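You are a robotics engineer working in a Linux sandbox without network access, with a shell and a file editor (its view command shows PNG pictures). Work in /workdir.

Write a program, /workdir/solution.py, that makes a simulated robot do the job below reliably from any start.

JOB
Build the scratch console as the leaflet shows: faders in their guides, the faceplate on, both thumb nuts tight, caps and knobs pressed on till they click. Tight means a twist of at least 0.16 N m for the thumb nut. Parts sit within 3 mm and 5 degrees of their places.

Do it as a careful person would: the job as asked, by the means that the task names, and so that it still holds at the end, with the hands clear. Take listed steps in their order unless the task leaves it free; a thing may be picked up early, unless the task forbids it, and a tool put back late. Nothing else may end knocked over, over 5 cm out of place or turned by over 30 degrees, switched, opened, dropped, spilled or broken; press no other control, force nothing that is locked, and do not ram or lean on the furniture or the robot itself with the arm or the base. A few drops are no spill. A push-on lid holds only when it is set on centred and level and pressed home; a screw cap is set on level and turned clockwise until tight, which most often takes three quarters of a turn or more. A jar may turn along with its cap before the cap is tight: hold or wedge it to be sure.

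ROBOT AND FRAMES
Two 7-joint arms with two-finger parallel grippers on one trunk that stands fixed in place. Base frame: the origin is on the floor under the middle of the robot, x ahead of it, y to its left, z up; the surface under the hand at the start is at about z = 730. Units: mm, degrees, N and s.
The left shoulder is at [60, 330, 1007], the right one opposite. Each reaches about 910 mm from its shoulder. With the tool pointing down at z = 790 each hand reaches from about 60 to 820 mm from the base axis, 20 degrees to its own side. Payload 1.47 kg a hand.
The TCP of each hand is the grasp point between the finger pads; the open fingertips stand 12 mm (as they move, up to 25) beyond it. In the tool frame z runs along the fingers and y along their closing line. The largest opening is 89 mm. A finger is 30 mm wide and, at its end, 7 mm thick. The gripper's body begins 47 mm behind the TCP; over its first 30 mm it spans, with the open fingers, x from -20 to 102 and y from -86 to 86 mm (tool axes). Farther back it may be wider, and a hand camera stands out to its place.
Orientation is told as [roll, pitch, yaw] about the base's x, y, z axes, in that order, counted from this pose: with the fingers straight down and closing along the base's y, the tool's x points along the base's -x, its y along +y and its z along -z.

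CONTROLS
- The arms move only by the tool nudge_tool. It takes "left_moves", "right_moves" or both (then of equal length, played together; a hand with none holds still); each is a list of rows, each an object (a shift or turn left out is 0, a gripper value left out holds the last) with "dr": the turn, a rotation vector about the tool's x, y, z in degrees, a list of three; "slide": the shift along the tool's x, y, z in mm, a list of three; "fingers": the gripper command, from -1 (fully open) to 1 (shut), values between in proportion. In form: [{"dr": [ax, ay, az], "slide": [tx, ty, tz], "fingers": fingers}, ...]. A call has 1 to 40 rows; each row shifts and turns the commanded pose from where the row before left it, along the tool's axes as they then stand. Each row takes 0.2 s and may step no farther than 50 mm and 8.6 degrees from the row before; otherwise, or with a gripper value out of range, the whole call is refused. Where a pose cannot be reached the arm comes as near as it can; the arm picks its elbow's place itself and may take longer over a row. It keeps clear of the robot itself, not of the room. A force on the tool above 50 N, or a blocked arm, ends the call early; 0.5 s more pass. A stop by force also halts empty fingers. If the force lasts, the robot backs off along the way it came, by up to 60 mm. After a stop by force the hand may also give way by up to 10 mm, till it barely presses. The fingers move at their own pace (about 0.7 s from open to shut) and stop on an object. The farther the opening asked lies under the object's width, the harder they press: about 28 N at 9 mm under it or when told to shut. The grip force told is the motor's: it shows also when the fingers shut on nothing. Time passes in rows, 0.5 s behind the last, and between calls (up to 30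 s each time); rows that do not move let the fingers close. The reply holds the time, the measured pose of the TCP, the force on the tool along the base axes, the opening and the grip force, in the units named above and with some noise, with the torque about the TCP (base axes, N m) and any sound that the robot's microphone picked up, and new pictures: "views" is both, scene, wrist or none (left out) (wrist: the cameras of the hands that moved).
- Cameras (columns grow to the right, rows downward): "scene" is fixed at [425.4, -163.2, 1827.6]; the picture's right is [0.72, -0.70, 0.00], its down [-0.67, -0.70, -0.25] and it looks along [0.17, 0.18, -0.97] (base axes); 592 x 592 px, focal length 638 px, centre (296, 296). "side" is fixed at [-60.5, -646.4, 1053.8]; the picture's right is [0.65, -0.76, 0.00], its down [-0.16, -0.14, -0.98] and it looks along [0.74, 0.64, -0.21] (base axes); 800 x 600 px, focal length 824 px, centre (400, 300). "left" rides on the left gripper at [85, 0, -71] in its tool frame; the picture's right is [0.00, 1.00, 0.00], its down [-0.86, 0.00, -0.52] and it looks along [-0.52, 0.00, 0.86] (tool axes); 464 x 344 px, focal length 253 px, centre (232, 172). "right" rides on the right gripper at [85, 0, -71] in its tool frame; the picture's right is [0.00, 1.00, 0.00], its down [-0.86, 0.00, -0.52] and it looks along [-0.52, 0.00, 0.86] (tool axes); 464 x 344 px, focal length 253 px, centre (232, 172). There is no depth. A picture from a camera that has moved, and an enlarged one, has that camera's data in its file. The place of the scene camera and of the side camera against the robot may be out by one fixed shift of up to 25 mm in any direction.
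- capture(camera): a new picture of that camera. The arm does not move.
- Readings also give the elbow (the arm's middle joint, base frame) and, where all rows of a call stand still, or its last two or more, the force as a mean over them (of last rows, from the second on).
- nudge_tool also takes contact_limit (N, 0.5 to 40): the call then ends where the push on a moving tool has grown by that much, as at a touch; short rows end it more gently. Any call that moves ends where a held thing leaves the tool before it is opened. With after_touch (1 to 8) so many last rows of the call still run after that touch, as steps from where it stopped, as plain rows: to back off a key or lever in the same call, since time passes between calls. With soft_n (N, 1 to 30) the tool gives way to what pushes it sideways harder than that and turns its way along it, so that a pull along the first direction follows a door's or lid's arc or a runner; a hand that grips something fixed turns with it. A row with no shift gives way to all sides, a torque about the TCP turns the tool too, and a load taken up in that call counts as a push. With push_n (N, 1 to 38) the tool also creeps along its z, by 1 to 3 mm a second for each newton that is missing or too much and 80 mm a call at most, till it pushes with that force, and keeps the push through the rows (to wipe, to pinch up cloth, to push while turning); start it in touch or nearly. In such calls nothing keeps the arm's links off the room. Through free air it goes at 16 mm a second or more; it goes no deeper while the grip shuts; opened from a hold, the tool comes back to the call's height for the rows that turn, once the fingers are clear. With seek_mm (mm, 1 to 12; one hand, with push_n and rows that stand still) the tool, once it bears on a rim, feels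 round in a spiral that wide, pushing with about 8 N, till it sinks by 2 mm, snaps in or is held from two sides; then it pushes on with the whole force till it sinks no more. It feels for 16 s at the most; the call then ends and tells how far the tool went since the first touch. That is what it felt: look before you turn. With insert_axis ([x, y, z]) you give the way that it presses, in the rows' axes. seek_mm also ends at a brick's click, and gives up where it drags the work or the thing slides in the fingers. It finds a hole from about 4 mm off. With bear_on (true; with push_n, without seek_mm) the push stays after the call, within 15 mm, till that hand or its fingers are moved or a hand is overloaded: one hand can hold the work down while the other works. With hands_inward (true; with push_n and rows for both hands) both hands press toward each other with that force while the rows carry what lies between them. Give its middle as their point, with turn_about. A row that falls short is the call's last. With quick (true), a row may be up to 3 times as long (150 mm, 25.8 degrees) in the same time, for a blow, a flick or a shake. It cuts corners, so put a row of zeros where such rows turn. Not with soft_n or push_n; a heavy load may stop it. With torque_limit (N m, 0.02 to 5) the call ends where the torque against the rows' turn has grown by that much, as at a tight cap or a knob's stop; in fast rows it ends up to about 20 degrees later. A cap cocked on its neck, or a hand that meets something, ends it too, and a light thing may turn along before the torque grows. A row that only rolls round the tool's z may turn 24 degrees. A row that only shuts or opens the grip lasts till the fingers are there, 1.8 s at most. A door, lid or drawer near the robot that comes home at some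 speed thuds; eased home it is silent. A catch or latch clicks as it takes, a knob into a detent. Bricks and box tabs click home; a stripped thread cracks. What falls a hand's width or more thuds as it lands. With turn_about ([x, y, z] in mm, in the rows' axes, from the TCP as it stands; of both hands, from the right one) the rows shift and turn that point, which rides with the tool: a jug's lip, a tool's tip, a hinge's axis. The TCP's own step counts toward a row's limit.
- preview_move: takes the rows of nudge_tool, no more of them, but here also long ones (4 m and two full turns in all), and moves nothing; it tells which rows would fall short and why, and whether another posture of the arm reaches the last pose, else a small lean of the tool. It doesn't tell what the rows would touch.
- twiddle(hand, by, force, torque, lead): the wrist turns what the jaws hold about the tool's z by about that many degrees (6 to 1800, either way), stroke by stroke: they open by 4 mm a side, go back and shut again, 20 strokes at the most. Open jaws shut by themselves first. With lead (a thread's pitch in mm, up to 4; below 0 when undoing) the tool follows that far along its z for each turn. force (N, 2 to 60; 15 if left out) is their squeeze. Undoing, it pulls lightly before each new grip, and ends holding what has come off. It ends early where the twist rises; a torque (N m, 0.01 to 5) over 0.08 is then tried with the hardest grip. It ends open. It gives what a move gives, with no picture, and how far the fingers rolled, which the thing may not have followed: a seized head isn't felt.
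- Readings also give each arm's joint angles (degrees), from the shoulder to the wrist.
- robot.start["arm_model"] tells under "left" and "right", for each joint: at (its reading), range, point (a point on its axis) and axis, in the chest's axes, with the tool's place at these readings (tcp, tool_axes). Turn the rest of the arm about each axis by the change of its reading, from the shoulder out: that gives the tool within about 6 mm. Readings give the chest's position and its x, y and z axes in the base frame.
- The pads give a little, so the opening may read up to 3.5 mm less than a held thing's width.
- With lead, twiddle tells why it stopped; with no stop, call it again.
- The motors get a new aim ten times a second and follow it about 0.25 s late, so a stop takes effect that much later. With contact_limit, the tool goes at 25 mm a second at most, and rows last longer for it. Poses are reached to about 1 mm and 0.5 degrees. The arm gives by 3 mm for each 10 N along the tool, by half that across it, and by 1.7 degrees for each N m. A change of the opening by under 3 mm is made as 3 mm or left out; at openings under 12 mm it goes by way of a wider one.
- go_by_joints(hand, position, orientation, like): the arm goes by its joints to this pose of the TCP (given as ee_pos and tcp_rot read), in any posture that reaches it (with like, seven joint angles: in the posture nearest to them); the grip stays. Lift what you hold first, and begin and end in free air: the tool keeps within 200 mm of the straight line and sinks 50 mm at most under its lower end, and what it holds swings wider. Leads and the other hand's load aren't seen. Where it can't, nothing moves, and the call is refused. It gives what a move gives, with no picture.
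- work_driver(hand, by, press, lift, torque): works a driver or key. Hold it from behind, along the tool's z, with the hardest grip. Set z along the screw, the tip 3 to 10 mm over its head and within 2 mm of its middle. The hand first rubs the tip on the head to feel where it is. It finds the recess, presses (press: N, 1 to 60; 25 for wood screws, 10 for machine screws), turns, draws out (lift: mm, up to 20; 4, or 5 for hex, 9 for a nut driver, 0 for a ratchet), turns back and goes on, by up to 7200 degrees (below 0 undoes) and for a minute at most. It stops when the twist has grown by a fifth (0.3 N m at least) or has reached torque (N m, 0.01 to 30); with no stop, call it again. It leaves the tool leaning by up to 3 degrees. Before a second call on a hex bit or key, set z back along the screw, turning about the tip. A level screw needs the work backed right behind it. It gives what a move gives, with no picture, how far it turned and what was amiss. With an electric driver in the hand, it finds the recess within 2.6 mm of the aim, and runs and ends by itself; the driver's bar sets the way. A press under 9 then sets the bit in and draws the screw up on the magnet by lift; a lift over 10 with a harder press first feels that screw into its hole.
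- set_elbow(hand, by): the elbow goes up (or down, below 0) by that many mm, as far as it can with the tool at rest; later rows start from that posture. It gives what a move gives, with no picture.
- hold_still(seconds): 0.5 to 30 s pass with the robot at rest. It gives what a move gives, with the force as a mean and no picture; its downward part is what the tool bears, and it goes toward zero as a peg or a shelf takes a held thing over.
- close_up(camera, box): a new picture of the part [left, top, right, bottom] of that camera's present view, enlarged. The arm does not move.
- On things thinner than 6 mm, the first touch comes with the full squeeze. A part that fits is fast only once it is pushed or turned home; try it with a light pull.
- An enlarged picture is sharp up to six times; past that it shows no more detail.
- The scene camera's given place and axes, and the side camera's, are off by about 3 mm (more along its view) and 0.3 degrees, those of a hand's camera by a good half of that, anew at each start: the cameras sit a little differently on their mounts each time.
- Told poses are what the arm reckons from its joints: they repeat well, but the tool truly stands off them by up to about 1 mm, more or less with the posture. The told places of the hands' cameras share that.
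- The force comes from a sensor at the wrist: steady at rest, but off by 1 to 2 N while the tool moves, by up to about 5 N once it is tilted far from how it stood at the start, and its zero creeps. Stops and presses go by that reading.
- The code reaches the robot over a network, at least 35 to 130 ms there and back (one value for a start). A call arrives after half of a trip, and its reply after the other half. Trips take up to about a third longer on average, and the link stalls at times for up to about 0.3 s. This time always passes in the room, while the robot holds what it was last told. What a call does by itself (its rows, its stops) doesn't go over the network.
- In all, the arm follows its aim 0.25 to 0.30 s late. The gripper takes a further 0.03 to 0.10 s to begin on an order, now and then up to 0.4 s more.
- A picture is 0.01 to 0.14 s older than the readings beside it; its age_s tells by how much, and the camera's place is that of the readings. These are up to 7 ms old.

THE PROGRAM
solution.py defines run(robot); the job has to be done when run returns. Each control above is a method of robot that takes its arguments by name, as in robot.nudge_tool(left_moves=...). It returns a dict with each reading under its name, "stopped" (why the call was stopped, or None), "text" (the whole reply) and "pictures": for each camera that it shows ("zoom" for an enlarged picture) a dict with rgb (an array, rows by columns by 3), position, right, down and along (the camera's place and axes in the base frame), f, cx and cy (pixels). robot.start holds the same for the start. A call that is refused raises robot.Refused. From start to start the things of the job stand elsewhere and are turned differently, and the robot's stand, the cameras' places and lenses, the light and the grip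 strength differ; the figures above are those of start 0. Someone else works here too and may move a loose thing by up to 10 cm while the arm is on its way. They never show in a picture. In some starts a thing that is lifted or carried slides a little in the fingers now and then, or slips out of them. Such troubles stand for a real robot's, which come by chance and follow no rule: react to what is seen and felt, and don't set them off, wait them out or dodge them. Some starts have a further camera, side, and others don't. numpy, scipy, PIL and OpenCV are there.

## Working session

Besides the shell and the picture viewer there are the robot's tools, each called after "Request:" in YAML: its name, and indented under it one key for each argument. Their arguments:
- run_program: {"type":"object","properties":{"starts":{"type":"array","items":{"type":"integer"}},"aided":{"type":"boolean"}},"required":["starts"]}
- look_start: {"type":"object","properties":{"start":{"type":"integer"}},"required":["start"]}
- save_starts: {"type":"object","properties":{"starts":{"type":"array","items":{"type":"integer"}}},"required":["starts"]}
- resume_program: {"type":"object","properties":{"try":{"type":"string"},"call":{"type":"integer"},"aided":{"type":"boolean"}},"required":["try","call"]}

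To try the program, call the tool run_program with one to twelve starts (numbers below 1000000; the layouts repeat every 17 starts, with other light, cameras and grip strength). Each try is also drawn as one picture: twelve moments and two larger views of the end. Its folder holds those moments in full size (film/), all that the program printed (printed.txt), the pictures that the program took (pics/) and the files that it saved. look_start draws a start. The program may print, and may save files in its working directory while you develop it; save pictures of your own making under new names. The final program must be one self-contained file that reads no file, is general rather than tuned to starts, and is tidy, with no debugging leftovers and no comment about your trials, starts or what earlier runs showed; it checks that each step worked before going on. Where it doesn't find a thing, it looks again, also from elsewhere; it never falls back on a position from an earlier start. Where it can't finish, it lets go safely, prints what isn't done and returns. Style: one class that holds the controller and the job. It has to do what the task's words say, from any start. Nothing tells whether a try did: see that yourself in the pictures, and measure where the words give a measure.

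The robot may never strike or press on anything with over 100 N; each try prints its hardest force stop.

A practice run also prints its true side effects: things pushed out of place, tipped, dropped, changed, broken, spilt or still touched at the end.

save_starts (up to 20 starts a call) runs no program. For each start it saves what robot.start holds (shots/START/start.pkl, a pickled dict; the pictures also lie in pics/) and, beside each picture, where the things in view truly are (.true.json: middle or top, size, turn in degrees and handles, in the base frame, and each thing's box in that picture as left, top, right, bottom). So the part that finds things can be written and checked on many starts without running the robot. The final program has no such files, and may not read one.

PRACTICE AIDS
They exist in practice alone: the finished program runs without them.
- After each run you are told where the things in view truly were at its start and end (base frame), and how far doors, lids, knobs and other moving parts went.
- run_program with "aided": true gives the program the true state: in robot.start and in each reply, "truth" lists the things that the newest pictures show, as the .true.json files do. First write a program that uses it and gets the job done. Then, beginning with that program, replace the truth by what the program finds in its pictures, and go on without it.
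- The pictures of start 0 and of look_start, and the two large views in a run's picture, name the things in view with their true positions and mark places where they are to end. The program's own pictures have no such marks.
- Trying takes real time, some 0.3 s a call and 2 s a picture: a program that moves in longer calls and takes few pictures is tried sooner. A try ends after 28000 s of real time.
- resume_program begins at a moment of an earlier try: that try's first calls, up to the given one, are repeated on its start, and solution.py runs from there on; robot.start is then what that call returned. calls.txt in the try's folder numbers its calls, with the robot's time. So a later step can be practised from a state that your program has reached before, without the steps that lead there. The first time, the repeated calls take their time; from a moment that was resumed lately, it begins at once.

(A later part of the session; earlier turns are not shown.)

```bash
cd /workdir && cat src/b_vision.py
```

```text
# --------------------------------------------------------------------------------------- vision

def make_view(rgb, T, f, cx, cy, screens=()):
    """A picture from a camera at pose T; `screens` are things that may hide what is sought."""
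    rgb = np.asarray(rgb, np.float32)
    view = SimpleNamespace(rgb=rgb, soft=cv2.GaussianBlur(np.sqrt(rgb + 10), (0, 0), 0.9), T=T,
                           f=f, centre=np.array([cx, cy]), screens=list(screens))
    view.screened = silhouette(view, screens, 1.0)
    return view


def project(view, points):
    local = (np.asarray(points, float) - view.T[:3, 3]) @ view.T[:3, :3]
    return view.centre + view.f * local[..., :2] / np.maximum(local[..., 2:], 1.0)


def rays(view, pixels):
    flat = (np.asarray(pixels, float) - view.centre) / view.f
    return np.concatenate([flat, np.ones_like(flat[..., :1])], -1) @ view.T[:3, :3].T


def on_level(view, pixels, z):
    ray = rays(view, pixels)
    return view.T[:3, 3] + ray * (z - view.T[2, 3]) / np.minimum(ray[..., 2:], -1e-3)


def in_picture(view, pixels, margin=3):
    size = np.array(view.rgb.shape[1::-1])
    return np.all((pixels > margin) & (pixels < size - margin), -1)


def sample(image, pixels):
    pixels = (pixels - 0.5).astype(np.float32)
    return cv2.remap(image, pixels[..., 0], pixels[..., 1], cv2.INTER_LINEAR,
                     borderMode=cv2.BORDER_REPLICATE)


def hidden(points, eye, things, swell=0.0):
    """Which points have one of the things between them and the eye."""
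    out = np.zeros(len(points), bool)
    for T, pieces in things:
        start = (points - T[:3, 3]) @ T[:3, :3]
        way = (eye - points) @ T[:3, :3] + 1e-9
        for p in solids(pieces):
            half = p.half - 0.25 - 0.45 * p.bevel + swell
            a, b = (p.centre - half - start) / way, (p.centre + half - start) / way
            near, far = np.maximum(np.minimum(a, b).max(1), 0), np.maximum(a, b).min(1)
            hit = (near < far) & (near < 0.8)
            if p.corner == p.half[0]:
                off, flat = (start - p.centre)[:, :2], way[:, :2]
                closest = np.clip(-(off * flat).sum(1) / (flat ** 2).sum(1), near, far)
                hit &= np.hypot(*(off + closest[:, None] * flat).T) < half[0]
            out |= hit
    return out


def piece_edges(p, eye, step):
    """Points and directions of the edges that a piece shows to an eye in its frame."""
    flat, normal = outline(p, step)
    z0, z1 = p.centre[2] - p.half[2], p.centre[2] + p.half[2]
    ahead = ((eye[:2] - flat) * normal).sum(1)
    facing = ahead > 0
    along = np.c_[-normal[:, 1], normal[:, 0], 0 * ahead]
    if p.role in ('top', 'bottom', 'hole'):
        shown = np.full(len(flat), eye[2] < z0 if p.role == 'bottom' else eye[2] > z1)
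        return np.c_[flat, np.where(facing, z1, z0)][shown], along[shown]
    points, directions = [], []
    for z, up in ((z1, 1), (z0, -1)):
        above = (eye[2] - z) * up
        shown = facing != (above > 0)
        slant = np.hypot(ahead, above)
        inward, down = p.bevel * (1 - abs(above) / slant), p.bevel * (1 - abs(ahead) / slant)
        points.append(np.c_[flat - normal * inward[:, None], z - up * down][shown])
        directions.append(along[shown])
    count = int((z1 - z0 - 2 * p.bevel) / step)
    heights = z0 + p.bevel + (np.arange(count) + 0.5) * (z1 - z0 - 2 * p.bevel) / max(count, 1)
    for signs in itertools.product((-1, 1), repeat=2):
        core = p.centre[:2] + signs * (p.half[:2] - p.corner)
        sight = (eye[:2] - core) * signs
        if sight[0] * sight[1] < 0:
            spot = core + p.corner * abs(sight[::-1]) * signs / np.hypot(*sight)
            points.append(np.c_[np.tile(spot, (count, 1)), heights])
            directions.append(np.tile([0.0, 0, 1], (count, 1)))
    return np.concatenate(points), np.concatenate(directions)


def edges(pieces, T, view, step):
    """The edges of a thing at pose T that a view should show, in the base frame."""
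    eye = view.T[:3, 3]
    found = [piece_edges(p, (eye - T[:3, 3]) @ T[:3, :3], step) for p in pieces
             if p.role != 'block']
    points = apply(T, np.concatenate([f[0] for f in found]))
    directions = np.concatenate([f[1] for f in found]) @ T[:3, :3].T
    shown = ~hidden(points, eye, [(T, pieces)]) & ~hidden(points, eye, view.screens, 1.0)
    return points[shown], directions[shown]


def match(view, points, directions, span):
    """Seeks each edge point in the picture, up to `span` mm to either side.

    Gives the points in view, how far each lies from the edge that was found, the direction in
    which that is measured, and how plain that edge is (0 to 1).
    """
    pixels = project(view, points)
    tangent = project(view, points + 0.1 * directions) - pixels
    scale = np.maximum((points - view.T[:3, 3]) @ view.T[:3, 2], 1.0) / view.f
    length = np.hypot(*tangent.T)
    keep = in_picture(view, pixels) & (length * scale > 0.03)
    if not keep.any():
        return np.zeros((0, 3)), np.zeros(0), np.zeros((0, 3)), np.zeros(0)
    points, pixels, scale = points[keep], pixels[keep], scale[keep]
    tangent = tangent[keep] / length[keep, None]
    normal = tangent[:, ::-1] * (1, -1)
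    reach = max(1.5, span / np.median(scale))
    steps = np.arange(-np.ceil(reach) - 1, np.ceil(reach) + 1.01, 0.5)
    line = pixels[:, None] + steps[:, None] * normal[:, None]
    profile = sum(sample(view.soft, line + k * tangent[:, None]) for k in (-1.5, 0, 1.5)) / 3
    slope = np.linalg.norm(profile[:, 2:] - profile[:, :-2], axis=2)
    peaks = slope[:, 1:-1] * (slope[:, 1:-1] >= slope[:, 2:]) * (slope[:, 1:-1] > slope[:, :-2])
    best = (np.sqrt(peaks) * np.exp(-(steps[2:-2] / reach) ** 2)).argmax(1)
    rows = np.arange(len(best))
    a, b, c = (slope[rows, best + k] for k in range(3))
    offset = steps[best + 2] + np.clip(0.25 * (a - c) / np.minimum(a - 2 * b + c, -1e-6), -0.5, 0.5)
    found = pixels + offset[:, None] * normal
    across = np.cross(rays(view, found), rays(view, found + tangent))
    across /= np.linalg.norm(across, axis=1, keepdims=True)
    plain = np.clip(peaks[rows, best] / 0.25 - 0.5, 0, 1)
    return points, ((points - view.T[:3, 3]) * across).sum(1), across, plain


def grain(view, T):
    """The size of one pixel at a pose."""
    return distance(T, view.T) / view.f


def shows_end(view, T):
    """Whether a view shows enough of a part's top or bottom to tell the one from the other."""
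    return abs((view.T - T)[:3, 3] @ T[:3, 2]) > 0.35 * distance(T, view.T)


def refine(views, pieces, T, freedom, spans, axes=np.eye(3), mount=None):
    """Fits a thing's pose to the edges in the views.

    `freedom` holds the likely size of its three shifts and three turns, along `axes`. With
    `mount`, the same for the camera's seat on the hand, that is fitted too and the views follow.
    Gives the pose and the change of the seat.
    """
    sigma = np.r_[freedom, np.zeros(6) if mount is None else mount] + 1e-6
    total, seat = np.zeros(12), np.eye(4)
    for span in spans:
        rows, gaps, weights = [], [], []
        middle = apply(T, pieces[0].centre)
        for view in views:
            size = grain(view, T)
            points, gap, across, plain = match(view, *edges(pieces, T, view, 4 * size), span)
            eye, camera = view.T[:3, 3], view.T[:3, :3]
            rows.append(np.c_[across @ axes, np.radians(np.cross(points - middle, across)) @ axes,
                              -across @ camera,
                              -np.radians(np.cross(points - eye, across)) @ camera])
            gaps.append(gap)
            weights.append(plain)
        rows, gaps, weights = (np.concatenate(a) for a in (rows, gaps, weights))
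        change = np.zeros(12)
        for width in (span, span / 2, span / 3, span / 4, span / 4):
            w = weights / (width ** 2 + (gaps + rows @ change) ** 2) / 10
            change = -np.linalg.solve(rows.T * w @ rows + np.diag(sigma ** -2),
                                      rows.T * w @ gaps + total / sigma ** 2)
        total += change
        T = pose(*middle + axes @ change[:3]) @ turn(*axes @ change[3:6]) @ pose(*-middle) @ T
        if mount is not None:
            move = pose(*change[6:9]) @ turn(*change[9:])
            seat = seat @ move
            for view in views:
                view.T = view.T @ move
    return T, seat


def support(views, pieces, T):
    """The share of a thing's edges that the views bear out, and the length of its edges in view."""
    good = length = 0.0
    for view in views:
        size = grain(view, T)
        slack = max(0.55, 0.8 * size)
        _, gap, _, plain = match(view, *edges(pieces, T, view, 3 * size), 2 * slack)
        good += 3 * size * (plain * np.exp(-(gap / slack) ** 4)).sum()
        length += 3 * size * len(gap)
    return good / max(length, 1e-6), length


def search(view, pieces, rest, period, centre, radius):
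    """The likeliest poses of a thing that rests as `rest` within `radius` of `centre`."""
    size = np.linalg.norm(pieces[0].half[:2]) + pieces[0].half[2]
    cell = max(size / 30, 1.2 * grain(view, pose(*centre)))
    reach, rim = int(radius / cell), int((1.4 * size + 25) / cell)
    middle = centre + apply(rest, pieces[0].centre) + (0, 0, abs(rest[2, :3]) @ pieces[0].half)
    top = middle[2]
    ticks = np.arange(-reach - rim, reach + rim + 1) * cell
    grid = middle + np.stack(np.meshgrid(ticks, ticks, [0.0], indexing='ij'), -1)[:, :, 0]
    pixels = project(view, grid)
    blur = 0.5 * cell / grain(view, pose(*middle))
    flat = sample(cv2.GaussianBlur(view.soft, (0, 0), blur), pixels)
    gx, gy = np.gradient(flat, axis=(0, 1))
    shown = in_picture(view, pixels, 0) & (sample(view.screened.astype(np.float32), pixels) == 0)
    answers = []
    for angle in np.radians(np.arange(12) * 15):
        across = np.linalg.norm(gx * np.cos(angle) + gy * np.sin(angle), axis=2)
        along = np.linalg.norm(gy * np.cos(angle) - gx * np.sin(angle), axis=2)
        answer = np.maximum(across - 2 * along, 0)
        answer = cv2.dilate((answer / (answer + 0.3)).astype(np.float32), np.ones((2, 2)))
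        answers.append(np.where(shown, answer - 0.35, np.float32(0)))
    windows = sliding_window_view(np.array(answers), (2 * reach + 1,) * 2, axis=(1, 2))
    bare = SimpleNamespace(T=view.T, screens=[])
    found = []
    for yaw in np.arange(0, max(period, 1), min(15, np.degrees(2.5 * cell / size))):
        points, directions = edges(pieces, pose(*centre, yaw) @ rest, bare, 2.5 * cell)
        spots = on_level(view, project(view, points), top)
        ahead = on_level(view, project(view, points + 0.1 * directions), top) - spots
        slots = np.round(np.degrees(np.arctan2(ahead[:, 1], ahead[:, 0])) / 15 + 6).astype(int) % 12
        i, j = np.clip(np.round((spots - middle)[:, :2] / cell).astype(int) + rim, 0, 2 * rim).T
        votes = windows[slots, i, j].sum(0)
        best = np.unravel_index(votes.argmax(), votes.shape)
        shift = (np.array(best) - reach - 0.5) * cell
        found.append((votes[best] * cell, pose(*centre + np.r_[shift, 0], yaw) @ rest))
    return sorted(found, key=lambda f: -f[0]), cell


def fit_pose(views, pieces, T, freedom, spans, axes=np.eye(3)):
    """A fitted pose with the share of its edges that is borne out, and its merit as a find."""
    T, _ = refine(views, pieces, T, freedom, spans, axes)
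    share, length = support(views, pieces, T)
    return SimpleNamespace(T=T, share=share, merit=(share - 0.5) * length)


def fit_level(view, pieces, T, span, period=360):
    """Fits a thing that rests on a level surface."""
    spans = np.geomspace(span, max(0.5, 0.6 * grain(view, T)), 5)
    rise = pieces[0].half.max() / 50
    return fit_pose([view], pieces, T, (30, 30, rise, 0, 0, 20 if period else 0), spans)


def fit_tilted(views, pieces, guesses):
    """Free fits of a thing that may lean on others: from guesses, then tipped, then rolled."""
    size = np.linalg.norm(pieces[0].half)
    tip = min(35, 2400 / size)

    def fit(T, change=(0, 0, 0)):
        centre = apply(T, pieces[0].centre)
        return fit_pose(views, pieces, pose(*centre) @ turn(*change) @ pose(*-centre) @ T,
                        (10, 10, 10, 15, 15, 15), np.geomspace(2 + size / 6, 0.7, 10))

    fits = sorted(map(fit, guesses), key=lambda found: -found.merit)
    fits += [fit(found.T, tip * unit(side)) for found in fits[:4] for side in range(0, 360, 60)]
    fits.sort(key=lambda found: -found.merit)
    return fits + [fit(found.T, roll * found.T[:3, 0]) for found in fits[:4]
                   for roll in range(45, 360, 45)]


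def locate(view, pieces, rests, centre, radius):
    """Fits of a thing that rests within `radius` of `centre` on a level surface, best first."""
    fits = []
    for rest, period in rests:
        guesses, cell = search(view, pieces, rest, period, centre, radius)
        tried = []
        for _, T in guesses[:12]:
            if len(tried) < 2 and all(angle_between(T, other) > 40 for other in tried):
                tried.append(T)
                fits.append(fit_level(view, pieces, T, 3 * cell, period))
    return sorted(fits, key=lambda fit: -fit.merit)


def polygon_mask(view, points):
    mask = np.zeros(view.rgb.shape[:2], np.uint8)
    pixels = np.clip(project(view, points) - 0.5, -20000, 20000).round().astype(np.int32)
    return cv2.fillConvexPoly(mask, cv2.convexHull(pixels), 1) > 0


def silhouette(view, things, swell=0.0):
    """The pixels that the things cover."""
    mask = np.zeros(view.rgb.shape[:2], bool)
    for T, pieces in things:
        for p in solids(pieces):
            core, rim = p.half[:2] - p.corner, p.corner + swell
            ring = np.array([np.sign(u) * core + rim * u for u in
                             (unit(angle)[:2] for angle in np.arange(15, 360, 30))])
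            points = apply(T, np.concatenate([np.c_[ring, np.full(12, side * (p.half[2] + swell))]
                                              for side in (-1, 1)]) + p.centre)
            if ((points - view.T[:3, 3]) @ view.T[:3, 2]).min() > 5:
                mask |= polygon_mask(view, points)
    return mask


def tones(view):
    """The redness, yellowness and brightness of each pixel, on a log scale."""
    red, green, blue = np.log(cv2.GaussianBlur(view.rgb, (0, 0), 0.8) + 8).transpose(2, 0, 1)
    return np.dstack([red - green, green - blue, green])


def wood_tone(view):
    tone = tones(view)
    return np.median(tone[np.all(tone > (0.0, 0.15, np.log(50)), -1)], axis=0)


def bare_table(view, wood):
    """Which pixels show the table: those that are smooth and have the tone of its `wood`."""
    red, yellow, bright = (tones(view) - wood).transpose(2, 0, 1)
    kernel = np.ones((3, 3), np.uint8)
    fine = cv2.GaussianBlur(np.log(view.rgb[..., 1] + 8), (0, 0), 0.5)
    rough = cv2.morphologyEx(fine, cv2.MORPH_GRADIENT, kernel) > 0.3
    return opened((abs(red) < 0.06) & (abs(yellow) < 0.14) & (bright > -1.0) & ~rough, 3)


def hull_of(mask):
    """A mask with its holes and bays filled in."""
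    filled, points = np.zeros(mask.shape, np.uint8), cv2.findNonZero(mask.astype(np.uint8))
    return mask if points is None else cv2.fillConvexPoly(filled, cv2.convexHull(points), 1) > 0


def is_board(tone):
    """Which pixels show the green circuit board, by their tone counted from that of the wood."""
    return (tone[..., 0] < -0.4) & (tone[..., 1] > -0.3)


def has_colours_of(kind, view, wood, T):
    """Whether the view shows the colours of a kind of part where one at pose T would be."""
    tone = tones(view) - wood
    shape = silhouette(view, [(T, SHAPES[kind])]) & ~view.screened
    rim = silhouette(view, [(T, SHAPES[kind])], 8.0) & ~shape & ~view.screened
    inner = tone[shape]
    if (len(inner) < 20 or bare_table(view, wood)[shape].mean() > 0.6
            or is_board(inner).mean() > 0.35):
        return False
    red, yellow = inner[:, 0] + 0.11, inner[:, 1] + 0.37
    hue = np.degrees(np.arctan2(yellow, red))[(np.hypot(red, yellow) > 0.6) | (red > 0.35)]
    counts = np.r_[np.histogram(hue, (-25, 25, 62, 100))[0], (yellow < -0.25).sum()]
    if counts.max() > 0.12 * len(inner):
        return kind == ('crossfader cap', 'master knob', 'thumb nut', 'crossfader')[counts.argmax()]
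    around = np.median(tone[rim, 2]) if rim.any() else 0.0
    dark, light = np.percentile(inner[:, 2], (15, 70)) - around
    return {'filter knob': dark < -0.5, 'channel cap': light > -0.75, 'crossfader': T[2, 2] > 0.8,
            'channel fader': True, 'faceplate': True}.get(kind, False)


def recognise(view, wood, kinds, centre, radius, wanted=()):
    """The part of one of these kinds that best explains the edges and colours near a point.

    The `wanted` kinds get the benefit of the doubt.
    """
    fits = [SimpleNamespace(kind=kind, **vars(fit)) for kind in kinds
            for fit in locate(view, SHAPES[kind], RESTS[kind], centre, radius) if fit.share > 0.62]
    fits.sort(key=lambda fit: -fit.merit * (1.25 if fit.kind in wanted else 1))
    return next((fit for fit in fits if has_colours_of(fit.kind, view, wood, fit.T)), None)


def patches(view, mask):
    """The patches of a mask as they lie on the table: middle, area, radius, and whether whole."""
    mask = opened(mask, 3).astype(np.uint8)
    screened = cv2.dilate(view.screened.astype(np.uint8), np.ones((5, 5), np.uint8))
    for contour in cv2.findContours(mask, cv2.RETR_EXTERNAL, cv2.CHAIN_APPROX_NONE)[0]:
        columns, rows = contour[:, 0].T
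        pixels = contour[:, 0] + 0.5
        points = on_level(view, pixels, TABLE + 12)[:, :2].astype(np.float32)
        centre, radius = cv2.minEnclosingCircle(points)
        yield SimpleNamespace(
            centre=np.r_[centre, TABLE], area=cv2.contourArea(points), radius=radius,
            whole=in_picture(view, pixels).all() and not screened[rows, columns].any())


def opened(mask, size):
    kernel = np.ones((size, size), np.uint8)
    return cv2.morphologyEx(mask.astype(np.uint8), cv2.MORPH_OPEN, kernel) > 0


def largest(mask):
    """The largest connected region of a mask."""
    count, labels, stats, _ = cv2.connectedComponentsWithStats(mask.astype(np.uint8))
    return labels == 1 + stats[1:, cv2.CC_STAT_AREA].argmax() if count > 1 else mask


def map_room(views, things, behind):
    """The table's outline and the fixed things round it, from views in which wood is marked.

    What covers the table beyond x = `behind`, and is none of the `things`, is the leaflet.
    """
    grid = np.stack(np.meshgrid(np.arange(100, 1200, 4), np.arange(-900, 900, 4), [TABLE],
                                indexing='ij'), -1)[:, :, 0]
    seen, wood = np.zeros((2,) + grid.shape[:2], bool)
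    for view in views:
        pixels = project(view, grid)
        covered = view.screened | silhouette(view, things, 8.0)
        shown = in_picture(view, pixels) & (sample(covered.astype(np.float32), pixels) == 0)
        seen |= shown
        wood |= shown & (sample(view.wood.astype(np.float32), pixels) > 0.5)
    hull = cv2.convexHull(np.argwhere(opened(wood, 9))[:, ::-1].astype(np.int32))
    table = grid[hull[:, 0, 1], hull[:, 0, 0], :2].astype(np.float32)
    low, high = table.min(0), table.max(0)
    room = [(pose(z=TABLE), [piece('block', 0, 0, 3000, 3000, -100, GRAZE - MARGIN),
                             piece('block', 0, low[1] - 250, 3000, 100, 0, 1000),
                             piece('block', high[0] + 200, 0, 100, 3000, 0, 1000)])]
    inside = cv2.fillConvexPoly(np.zeros(wood.shape, np.uint8), hull, 1) > 0
    covered = largest(opened(inside & seen & ~wood & (grid[..., 0] > behind), 7))
    columns = np.flatnonzero(covered.any(0))
    if len(columns) > 25:
        front = grid[covered.argmax(0)[columns], columns]
        depths = {yaw: front @ unit(yaw) for yaw in range(-45, 46)}
        feet = {yaw: front[depth < np.percentile(depth, 5) + 6] for yaw, depth in depths.items()}
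        yaw = max(feet, key=lambda yaw: len(feet[yaw]) - 0.01 * abs(yaw))
        foot = feet[yaw]
        half = np.ptp(foot @ unit(yaw + 90)) / 2
        room.append((pose(*(foot[0] + foot[-1]) / 2, yaw) @ turn(y=17),
                     [piece('block', 60, 0, 63, max(half, 420 - half) + 5, -10, 275)]))
    return table, room
```

Request:
run_program:
  starts: [131,132,133,134,135,136,137,138,139,140,141,142]

```text
start 131: the program ran to its end; ended at 1050 s after 452 calls; force stops 0; side effects: none; picture: runs/035_start131/film.png
truly, at the start (base frame, mm): channel fader middle [645.0, -194.0, 751.0], turned 66.0 degrees; channel fader middle [644.0, -450.0, 751.0], turned -14.0 degrees; crossfader middle [671.0, -334.0, 751.0], turned -39.0 degrees; faceplate middle [561.0, 328.0, 740.0], turned -154.0 degrees; channel fader cap middle [535.0, -140.0, 736.0], turned 154.0 degrees; channel fader cap middle [531.0, -268.0, 736.0], turned 51.0 degrees; crossfader cap middle [592.0, -267.0, 736.0], turned 131.0 degrees; thumb nut middle [570.0, -219.0, 739.0], turned -156.0 degrees; thumb nut middle [404.0, -221.0, 739.0], turned -126.0 degrees; filter knob middle [512.0, -218.0, 740.0], turned 90.0 degrees; master knob middle [418.0, -6.0, 740.0], turned 4.0 degrees; filter knob middle [475.0, -429.0, 740.0], turned -8.0 degrees; console chassis middle [580.0, 0.0, 773.0], turned -90.0 degrees
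truly, at the end (base frame, mm): channel fader middle [568.0, -54.0, 794.0], turned 90.0 degrees; channel fader middle [568.0, 55.0, 794.0], turned -90.0 degrees; crossfader middle [492.0, 1.0, 794.0], turned 0.0 degrees; faceplate middle [577.0, 1.0, 806.0], turned -90.0 degrees; channel fader cap middle [568.0, -54.0, 812.0], turned -90.0 degrees; channel fader cap middle [568.0, 55.0, 812.0], turned 90.0 degrees; crossfader cap middle [492.0, 1.0, 812.0], turned 180.0 degrees; thumb nut middle [472.0, 81.0, 807.0], turned -149.0 degrees; thumb nut middle [681.0, -80.0, 807.0], turned -152.0 degrees; filter knob middle [654.0, -48.0, 811.0], turned 59.0 degrees; master knob middle [654.0, 0.0, 811.0], turned 3.0 degrees; filter knob middle [655.0, 48.0, 811.0], turned 37.0 degrees
The console is built.

start 132: the program ran to its end; ended at 1131 s after 496 calls; force stops 0; side effects: none; picture: runs/035_start132/film.png
truly, at the start (base frame, mm): channel fader middle [778.0, -310.0, 751.0], turned 7.0 degrees; channel fader middle [649.0, -276.0, 751.0], turned 138.0 degrees; crossfader middle [542.0, -427.0, 751.0], turned 109.0 degrees; faceplate middle [559.0, 298.0, 740.0], turned -98.0 degrees; channel fader cap middle [583.0, -137.0, 736.0], turned -24.0 degrees; channel fader cap middle [609.0, -181.0, 736.0], turned 8.0 degrees; crossfader cap middle [564.0, -341.0, 736.0], turned 10.0 degrees; thumb nut middle [837.0, -358.0, 739.0], turned -46.0 degrees; thumb nut middle [544.0, -255.0, 739.0], turned 176.0 degrees; filter knob middle [511.0, -145.0, 740.0], turned 66.0 degrees; master knob middle [425.0, -94.0, 740.0], turned -22.0 degrees; filter knob middle [652.0, -177.0, 740.0], turned -62.0 degrees; console chassis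 middle [630.0, 0.0, 773.0], turned -90.0 degrees
truly, at the end (base frame, mm): channel fader middle [616.0, -55.0, 794.0], turned -91.0 degrees; channel fader middle [618.0, 55.0, 794.0], turned 89.0 degrees; crossfader middle [542.0, 2.0, 794.0], turned 179.0 degrees; faceplate middle [626.0, 0.0, 806.0], turned -91.0 degrees; channel fader cap middle [618.0, 55.0, 812.0], turned -92.0 degrees; channel fader cap middle [616.0, -55.0, 812.0], turned -91.0 degrees; crossfader cap middle [542.0, 2.0, 812.0], turned 179.0 degrees; thumb nut middle [522.0, 82.0, 807.0], turned -26.0 degrees; thumb nut middle [729.0, -82.0, 807.0], turned 164.0 degrees; filter knob middle [704.0, 46.0, 811.0], turned 21.0 degrees; master knob middle [704.0, -2.0, 811.0], turned -22.0 degrees; filter knob middle [703.0, -50.0, 811.0], turned -92.0 degrees
The console is built.

start 133: the program ran to its end; ended at 1168 s after 520 calls; force stops 0; side effects: none; picture: runs/035_start133/film.png
truly, at the start (base frame, mm): channel fader middle [634.0, -181.0, 751.0], turned 175.0 degrees; channel fader middle [756.0, -258.0, 751.0], turned -111.0 degrees; crossfader middle [691.0, -388.0, 751.0], turned 5.0 degrees; faceplate middle [705.0, 289.0, 740.0], turned 127.0 degrees; channel fader cap middle [567.0, -234.0, 736.0], turned -91.0 degrees; channel fader cap middle [868.0, -198.0, 736.0], turned 78.0 degrees; crossfader cap middle [676.0, -276.0, 736.0], turned 54.0 degrees; thumb nut middle [766.0, -145.0, 739.0], turned 106.0 degrees; thumb nut middle [614.0, -291.0, 739.0], turned 94.0 degrees; filter knob middle [744.0, -316.0, 740.0], turned -139.0 degrees; master knob middle [854.0, -103.0, 740.0], turned 28.0 degrees; filter knob middle [447.0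, -234.0, 740.0], turned -158.0 degrees; console chassis middle [680.0, 0.0, 773.0], turned -90.0 degrees
truly, at the end (base frame, mm): channel fader middle [671.0, 53.0, 794.0], turned 89.0 degrees; channel fader middle [669.0, -56.0, 794.0], turned -91.0 degrees; crossfader middle [594.0, 0.0, 794.0], turned 179.0 degrees; faceplate middle [679.0, -1.0, 806.0], turned -91.0 degrees; channel fader cap middle [671.0, 53.0, 812.0], turned -91.0 degrees; channel fader cap middle [669.0, -56.0, 812.0], turned 88.0 degrees; crossfader cap middle [594.0, 0.0, 812.0], turned 179.0 degrees; thumb nut middle [574.0, 80.0, 807.0], turned 110.0 degrees; thumb nut middle [782.0, -83.0, 807.0], turned 84.0 degrees; filter knob middle [755.0, -51.0, 811.0], turned -153.0 degrees; master knob middle [756.0, -3.0, 811.0], turned 103.0 degrees; filter knob middle [757.0, 45.0, 811.0], turned -141.0 degrees
The console is built.

start 134: the program ran to its end; ended at 1329 s after 559 calls; force stops 0; side effects: none; picture: runs/035_start134/film.png
truly, at the start (base frame, mm): channel fader middle [459.0, -155.0, 751.0], turned 57.0 degrees; channel fader middle [612.0, -87.0, 751.0], turned 90.0 degrees; crossfader middle [362.0, -118.0, 751.0], turned 140.0 degrees; faceplate middle [588.0, 352.0, 740.0], turned -147.0 degrees; channel fader cap middle [694.0, -185.0, 736.0], turned -54.0 degrees; channel fader cap middle [412.0, -259.0, 736.0], turned 158.0 degrees; crossfader cap middle [434.0, -96.0, 736.0], turned -95.0 degrees; thumb nut middle [487.0, -304.0, 739.0], turned 1.0 degrees; thumb nut middle [529.0, -257.0, 739.0], turned 117.0 degrees; filter knob middle [356.0, -286.0, 740.0], turned 40.0 degrees; master knob middle [611.0, -399.0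, 740.0], turned 112.0 degrees; filter knob middle [517.0, -81.0, 740.0], turned -159.0 degrees; console chassis middle [580.0, 50.0, 773.0], turned -90.0 degrees
truly, at the end (base frame, mm): channel fader middle [573.0, 105.0, 794.0], turned 89.0 degrees; channel fader middle [572.0, -5.0, 794.0], turned 89.0 degrees; crossfader middle [497.0, 51.0, 794.0], turned 179.0 degrees; faceplate middle [581.0, 50.0, 806.0], turned -90.0 degrees; channel fader cap middle [572.0, -5.0, 812.0], turned -91.0 degrees; channel fader cap middle [573.0, 105.0, 812.0], turned 90.0 degrees; crossfader cap middle [497.0, 51.0, 812.0], turned 179.0 degrees; thumb nut middle [685.0, -31.0, 807.0], turned 7.0 degrees; thumb nut middle [477.0, 131.0, 807.0], turned 137.0 degrees; filter knob middle [660.0, 97.0, 811.0], turned 69.0 degrees; master knob middle [659.0, 49.0, 811.0], turned 157.0 degrees; filter knob middle [658.0, 1.0, 811.0], turned 93.0 degrees
The console is built.

start 135: the program ran to its end; ended at 1175 s after 511 calls; force stops 0; side effects: none; picture: runs/035_start135/film.png
truly, at the start (base frame, mm): channel fader middle [449.0, -94.0, 751.0], turned -100.0 degrees; channel fader middle [588.0, -163.0, 751.0], turned 119.0 degrees; crossfader middle [381.0, -326.0, 751.0], turned -89.0 degrees; faceplate middle [613.0, 391.0, 740.0], turned -99.0 degrees; channel fader cap middle [688.0, -83.0, 736.0], turned 7.0 degrees; channel fader cap middle [716.0, -175.0, 736.0], turned -137.0 degrees; crossfader cap middle [668.0, -315.0, 736.0], turned 174.0 degrees; thumb nut middle [468.0, -316.0, 739.0], turned -145.0 degrees; thumb nut middle [653.0, -232.0, 739.0], turned 100.0 degrees; filter knob middle [348.0, -203.0, 740.0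], turned 115.0 degrees; master knob middle [627.0, -100.0, 740.0], turned -79.0 degrees; filter knob middle [544.0, -219.0, 740.0], turned 1.0 degrees; console chassis middle [580.0, 50.0, 773.0], turned -90.0 degrees; console leaflet middle [870.0, -56.0, 863.0], turned -88.0 degrees
truly, at the end (base frame, mm): channel fader middle [572.0, 107.0, 794.0], turned -91.0 degrees; channel fader middle [570.0, -3.0, 794.0], turned 89.0 degrees; crossfader middle [495.0, 53.0, 794.0], turned -1.0 degrees; faceplate middle [579.0, 52.0, 806.0], turned -91.0 degrees; channel fader cap middle [570.0, -3.0, 812.0], turned -92.0 degrees; channel fader cap middle [572.0, 107.0, 812.0], turned -91.0 degrees; crossfader cap middle [495.0, 53.0, 812.0], turned -1.0 degrees; thumb nut middle [683.0, -30.0, 807.0], turned -141.0 degrees; thumb nut middle [476.0, 133.0, 807.0], turned 122.0 degrees; filter knob middle [658.0, 98.0, 811.0], turned 128.0 degrees; master knob middle [657.0, 50.0, 811.0], turned -106.0 degrees; filter knob middle [656.0, 3.0, 811.0], turned -30.0 degrees
The console is built.

start 136: the program ran to its end; ended at 1247 s after 532 calls; force stops 0; side effects: none; picture: runs/035_start136/film.png
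truly, at the start (base frame, mm): channel fader middle [546.0, -285.0, 751.0], turned 167.0 degrees; channel fader middle [478.0, -3.0, 751.0], turned -42.0 degrees; crossfader middle [797.0, -221.0, 751.0], turned -42.0 degrees; faceplate middle [665.0, 322.0, 740.0], turned -173.0 degrees; channel fader cap middle [570.0, -144.0, 736.0], turned 129.0 degrees; channel fader cap middle [602.0, -300.0, 736.0], turned 147.0 degrees; crossfader cap middle [700.0, -309.0, 736.0], turned 80.0 degrees; thumb nut middle [651.0, -85.0, 739.0], turned 5.0 degrees; thumb nut middle [743.0, -111.0, 739.0], turned -20.0 degrees; filter knob middle [463.0, -317.0, 740.0], turned -91.0 degrees; master knob middle [706.0, -235.0, 740.0], turned -176.0 degrees; filter knob middle [725.0, -191.0, 740.0], turned 47.0 degrees; console chassis middle [680.0, 50.0, 773.0], turned -90.0 degrees
truly, at the end (base frame, mm): channel fader middle [666.0, -7.0, 794.0], turned 88.0 degrees; channel fader middle [670.0, 102.0, 794.0], turned -92.0 degrees; crossfader middle [593.0, 50.0, 794.0], turned -2.0 degrees; faceplate middle [676.0, 48.0, 806.0], turned -92.0 degrees; channel fader cap middle [666.0, -7.0, 812.0], turned -92.0 degrees; channel fader cap middle [670.0, 102.0, 812.0], turned 89.0 degrees; crossfader cap middle [593.0, 50.0, 812.0], turned 178.0 degrees; thumb nut middle [779.0, -36.0, 807.0], turned 15.0 degrees; thumb nut middle [574.0, 130.0, 807.0], turned -23.0 degrees; filter knob middle [756.0, 92.0, 811.0], turned -48.0 degrees; master knob middle [754.0, 44.0, 811.0], turned -148.0 degrees; filter knob middle [753.0, -4.0, 811.0], turned 16.0 degrees
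The console is built.

start 137: the program ran to its end; ended at 1254 s after 549 calls; force stops 0; side effects: none; picture: runs/035_start137/film.png
truly, at the start (base frame, mm): channel fader middle [503.0, 110.0, 751.0], turned 1.0 degrees; channel fader middle [464.0, -356.0, 751.0], turned -172.0 degrees; crossfader middle [683.0, -272.0, 751.0], turned 25.0 degrees; faceplate middle [714.0, 415.0, 740.0], turned 125.0 degrees; channel fader cap middle [710.0, -160.0, 736.0], turned -75.0 degrees; channel fader cap middle [559.0, -224.0, 736.0], turned 10.0 degrees; crossfader cap middle [454.0, -104.0, 736.0], turned -148.0 degrees; thumb nut middle [630.0, -359.0, 739.0], turned -8.0 degrees; thumb nut middle [857.0, -283.0, 739.0], turned 118.0 degrees; filter knob middle [580.0, -323.0, 740.0], turned -29.0 degrees; master knob middle [638.0, -190.0, 740.0], turned 125.0 degrees; filter knob middle [439.0, -47.0, 740.0], turned 41.0 degrees; console chassis middle [680.0, 50.0, 773.0], turned -90.0 degrees
truly, at the end (base frame, mm): channel fader middle [665.0, -2.0, 794.0], turned 88.0 degrees; channel fader middle [669.0, 107.0, 794.0], turned -92.0 degrees; crossfader middle [592.0, 55.0, 794.0], turned 178.0 degrees; faceplate middle [675.0, 52.0, 806.0], turned -92.0 degrees; channel fader cap middle [665.0, -2.0, 812.0], turned -92.0 degrees; channel fader cap middle [669.0, 107.0, 812.0], turned 88.0 degrees; crossfader cap middle [592.0, 55.0, 812.0], turned -2.0 degrees; thumb nut middle [778.0, -32.0, 807.0], turned -13.0 degrees; thumb nut middle [574.0, 136.0, 807.0], turned 163.0 degrees; filter knob middle [752.0, 1.0, 811.0], turned -47.0 degrees; master knob middle [754.0, 49.0, 811.0], turned 141.0 degrees; filter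 knob middle [756.0, 97.0, 811.0], turned 41.0 degrees
The console is built.

start 138: the program ran to its end; ended at 1185 s after 507 calls; force stops 0; side effects: none; picture: runs/035_start138/film.png
truly, at the start (base frame, mm): channel fader middle [529.0, -217.0, 751.0], turned -40.0 degrees; channel fader middle [427.0, -237.0, 751.0], turned 107.0 degrees; crossfader middle [598.0, -306.0, 751.0], turned -106.0 degrees; faceplate middle [462.0, 211.0, 740.0], turned 99.0 degrees; channel fader cap middle [701.0, -474.0, 736.0], turned -27.0 degrees; channel fader cap middle [727.0, -180.0, 736.0], turned 99.0 degrees; crossfader cap middle [714.0, -235.0, 736.0], turned 11.0 degrees; thumb nut middle [347.0, -453.0, 739.0], turned -107.0 degrees; thumb nut middle [714.0, -413.0, 739.0], turned -95.0 degrees; filter knob middle [603.0, -201.0, 740.0], turned 145.0 degrees; master knob middle [407.0, -139.0, 740.0], turned 51.0 degrees; filter knob middle [468.0, -338.0, 740.0], turned 40.0 degrees; console chassis middle [580.0, -50.0, 773.0], turned -90.0 degrees
truly, at the end (base frame, mm): channel fader middle [572.0, -105.0, 794.0], turned -90.0 degrees; channel fader middle [572.0, 5.0, 794.0], turned 90.0 degrees; crossfader middle [496.0, -50.0, 794.0], turned 0.0 degrees; faceplate middle [580.0, -50.0, 806.0], turned -90.0 degrees; channel fader cap middle [572.0, 5.0, 812.0], turned -90.0 degrees; channel fader cap middle [572.0, -105.0, 812.0], turned 90.0 degrees; crossfader cap middle [496.0, -50.0, 812.0], turned 0.0 degrees; thumb nut middle [685.0, -130.0, 807.0], turned -86.0 degrees; thumb nut middle [475.0, 30.0, 807.0], turned -71.0 degrees; filter knob middle [658.0, -98.0, 811.0], turned 57.0 degrees; master knob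 middle [658.0, -50.0, 811.0], turned 51.0 degrees; filter knob middle [658.0, -2.0, 811.0], turned 72.0 degrees
The console is built.

start 139: the program ran to its end; ended at 1191 s after 526 calls; force stops 0; side effects: none; picture: runs/035_start139/film.png
truly, at the start (base frame, mm): channel fader middle [718.0, -178.0, 751.0], turned -17.0 degrees; channel fader middle [624.0, -210.0, 751.0], turned -163.0 degrees; crossfader middle [771.0, -281.0, 751.0], turned 94.0 degrees; faceplate middle [534.0, 310.0, 740.0], turned 54.0 degrees; channel fader cap middle [530.0, -279.0, 736.0], turned -127.0 degrees; channel fader cap middle [532.0, -179.0, 736.0], turned -137.0 degrees; crossfader cap middle [425.0, -34.0, 736.0], turned -138.0 degrees; thumb nut middle [337.0, -142.0, 739.0], turned 31.0 degrees; thumb nut middle [589.0, -330.0, 739.0], turned -18.0 degrees; filter knob middle [421.0, -224.0, 740.0], turned -6.0 degrees; master knob middle [823.0, -355.0, 740.0], turned -150.0 degrees; filter knob middle [838.0, -58.0, 740.0], turned 56.0 degrees; console chassis middle [630.0, 0.0, 773.0], turned -90.0 degrees
truly, at the end (base frame, mm): channel fader middle [625.0, -55.0, 794.0], turned -90.0 degrees; channel fader middle [624.0, 54.0, 794.0], turned -90.0 degrees; crossfader middle [549.0, 0.0, 794.0], turned 180.0 degrees; faceplate middle [633.0, 0.0, 806.0], turned -90.0 degrees; channel fader cap middle [625.0, -55.0, 812.0], turned -90.0 degrees; channel fader cap middle [624.0, 54.0, 812.0], turned -90.0 degrees; crossfader cap middle [549.0, 0.0, 812.0], turned -180.0 degrees; thumb nut middle [738.0, -80.0, 807.0], turned -10.0 degrees; thumb nut middle [528.0, 80.0, 807.0], turned 8.0 degrees; filter knob middle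 [711.0, 48.0, 811.0], turned 10.0 degrees; master knob middle [711.0, 0.0, 811.0], turned -148.0 degrees; filter knob middle [711.0, -48.0, 811.0], turned 87.0 degrees
The console is built.

start 140: the program ran to its end; ended at 1128 s after 505 calls; force stops 0; side effects: none; picture: runs/035_start140/film.png
truly, at the start (base frame, mm): channel fader middle [451.0, -93.0, 751.0], turned -54.0 degrees; channel fader middle [505.0, -212.0, 751.0], turned 95.0 degrees; crossfader middle [744.0, -414.0, 751.0], turned 90.0 degrees; faceplate middle [611.0, 312.0, 740.0], turned -81.0 degrees; channel fader cap middle [523.0, -325.0, 736.0], turned 95.0 degrees; channel fader cap middle [629.0, -352.0, 736.0], turned -132.0 degrees; crossfader cap middle [784.0, -338.0, 736.0], turned -102.0 degrees; thumb nut middle [720.0, -253.0, 739.0], turned 137.0 degrees; thumb nut middle [599.0, -193.0, 739.0], turned 65.0 degrees; filter knob middle [574.0, -134.0, 740.0], turned 164.0 degrees; master knob middle [481.0, -278.0, 740.0], turned -48.0 degrees; filter knob middle [584.0, -254.0, 740.0], turned -21.0 degrees; console chassis middle [680.0, 50.0, 773.0], turned -90.0 degrees
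truly, at the end (base frame, mm): channel fader middle [666.0, -4.0, 794.0], turned -91.0 degrees; channel fader middle [668.0, 105.0, 794.0], turned 89.0 degrees; crossfader middle [592.0, 52.0, 794.0], turned 179.0 degrees; faceplate middle [676.0, 50.0, 806.0], turned -91.0 degrees; channel fader cap middle [668.0, 105.0, 812.0], turned 89.0 degrees; channel fader cap middle [666.0, -4.0, 812.0], turned -91.0 degrees; crossfader cap middle [592.0, 52.0, 812.0], turned -1.0 degrees; thumb nut middle [572.0, 132.0, 807.0], turned 157.0 degrees; thumb nut middle [779.0, -32.0, 807.0], turned 52.0 degrees; filter knob middle [752.0, 0.0, 811.0], turned 128.0 degrees; master knob middle [753.0, 48.0, 811.0], turned -19.0 degrees; filter knob middle [754.0, 96.0, 811.0], turned 4.0 degrees
The console is built.

start 141: the program ran to its end; ended at 1085 s after 441 calls; force stops 0; side effects: none; picture: runs/035_start141/film.png
truly, at the start (base frame, mm): channel fader middle [727.0, -283.0, 751.0], turned -71.0 degrees; channel fader middle [610.0, -296.0, 751.0], turned -85.0 degrees; crossfader middle [477.0, -227.0, 751.0], turned 22.0 degrees; faceplate middle [638.0, 292.0, 740.0], turned 171.0 degrees; channel fader cap middle [486.0, 79.0, 736.0], turned 75.0 degrees; channel fader cap middle [737.0, -149.0, 736.0], turned -43.0 degrees; crossfader cap middle [569.0, -240.0, 736.0], turned 167.0 degrees; thumb nut middle [547.0, -346.0, 739.0], turned -116.0 degrees; thumb nut middle [491.0, -531.0, 739.0], turned -35.0 degrees; filter knob middle [568.0, -509.0, 740.0], turned -66.0 degrees; master knob middle [414.0, -222.0, 740.0], turned -131.0 degrees; filter knob middle [614.0, -386.0, 740.0], turned -139.0 degrees; console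 chassis middle [580.0, -50.0, 773.0], turned -90.0 degrees
truly, at the end (base frame, mm): channel fader middle [572.0, -104.0, 794.0], turned -90.0 degrees; channel fader middle [572.0, 5.0, 794.0], turned -90.0 degrees; crossfader middle [496.0, -49.0, 794.0], turned -180.0 degrees; faceplate middle [580.0, -50.0, 806.0], turned -90.0 degrees; channel fader cap middle [572.0, 5.0, 812.0], turned -90.0 degrees; channel fader cap middle [572.0, -104.0, 812.0], turned -90.0 degrees; crossfader cap middle [496.0, -49.0, 812.0], turned -180.0 degrees; thumb nut middle [475.0, 30.0, 807.0], turned -94.0 degrees; thumb nut middle [685.0, -130.0, 807.0], turned -22.0 degrees; filter knob middle [658.0, -2.0, 811.0], turned -21.0 degrees; master knob middle [658.0, -50.0, 811.0], turned -107.0 degrees; filter knob middle [658.0, -98.0, 811.0], turned -154.0 degrees
The console is built.

start 142: the program ran to its end; ended at 1138 s after 494 calls; force stops 0; side effects: none; picture: runs/035_start142/film.png
truly, at the start (base frame, mm): channel fader middle [676.0, -454.0, 751.0], turned 74.0 degrees; channel fader middle [725.0, -327.0, 751.0], turned 45.0 degrees; crossfader middle [715.0, -527.0, 751.0], turned 69.0 degrees; faceplate middle [635.0, 250.0, 740.0], turned 19.0 degrees; channel fader cap middle [557.0, -215.0, 736.0], turned -65.0 degrees; channel fader cap middle [391.0, -300.0, 736.0], turned -173.0 degrees; crossfader cap middle [470.0, -416.0, 736.0], turned -170.0 degrees; thumb nut middle [578.0, -367.0, 739.0], turned 84.0 degrees; thumb nut middle [570.0, -322.0, 739.0], turned 161.0 degrees; filter knob middle [558.0, -265.0, 740.0], turned -160.0 degrees; master knob middle [338.0, -178.0, 740.0], turned 49.0 degrees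; filter knob middle [504.0, -491.0, 740.0], turned -128.0 degrees; console chassis middle [630.0, -50.0, 773.0], turned -90.0 degrees
truly, at the end (base frame, mm): channel fader middle [620.0, 4.0, 794.0], turned 90.0 degrees; channel fader middle [621.0, -106.0, 794.0], turned 90.0 degrees; crossfader middle [545.0, -52.0, 794.0], turned -180.0 degrees; faceplate middle [629.0, -51.0, 806.0], turned -90.0 degrees; channel fader cap middle [621.0, -106.0, 812.0], turned -90.0 degrees; channel fader cap middle [620.0, 4.0, 812.0], turned -89.0 degrees; crossfader cap middle [545.0, -52.0, 812.0], turned 0.0 degrees; thumb nut middle [524.0, 28.0, 807.0], turned 107.0 degrees; thumb nut middle [734.0, -131.0, 807.0], turned -166.0 degrees; filter knob middle [707.0, -99.0, 811.0], turned -174.0 degrees; master knob middle [707.0, -51.0, 811.0], turned 48.0 degrees; filter knob middle [707.0, -3.0, 811.0], turned -82.0 degrees
The console is built.
```

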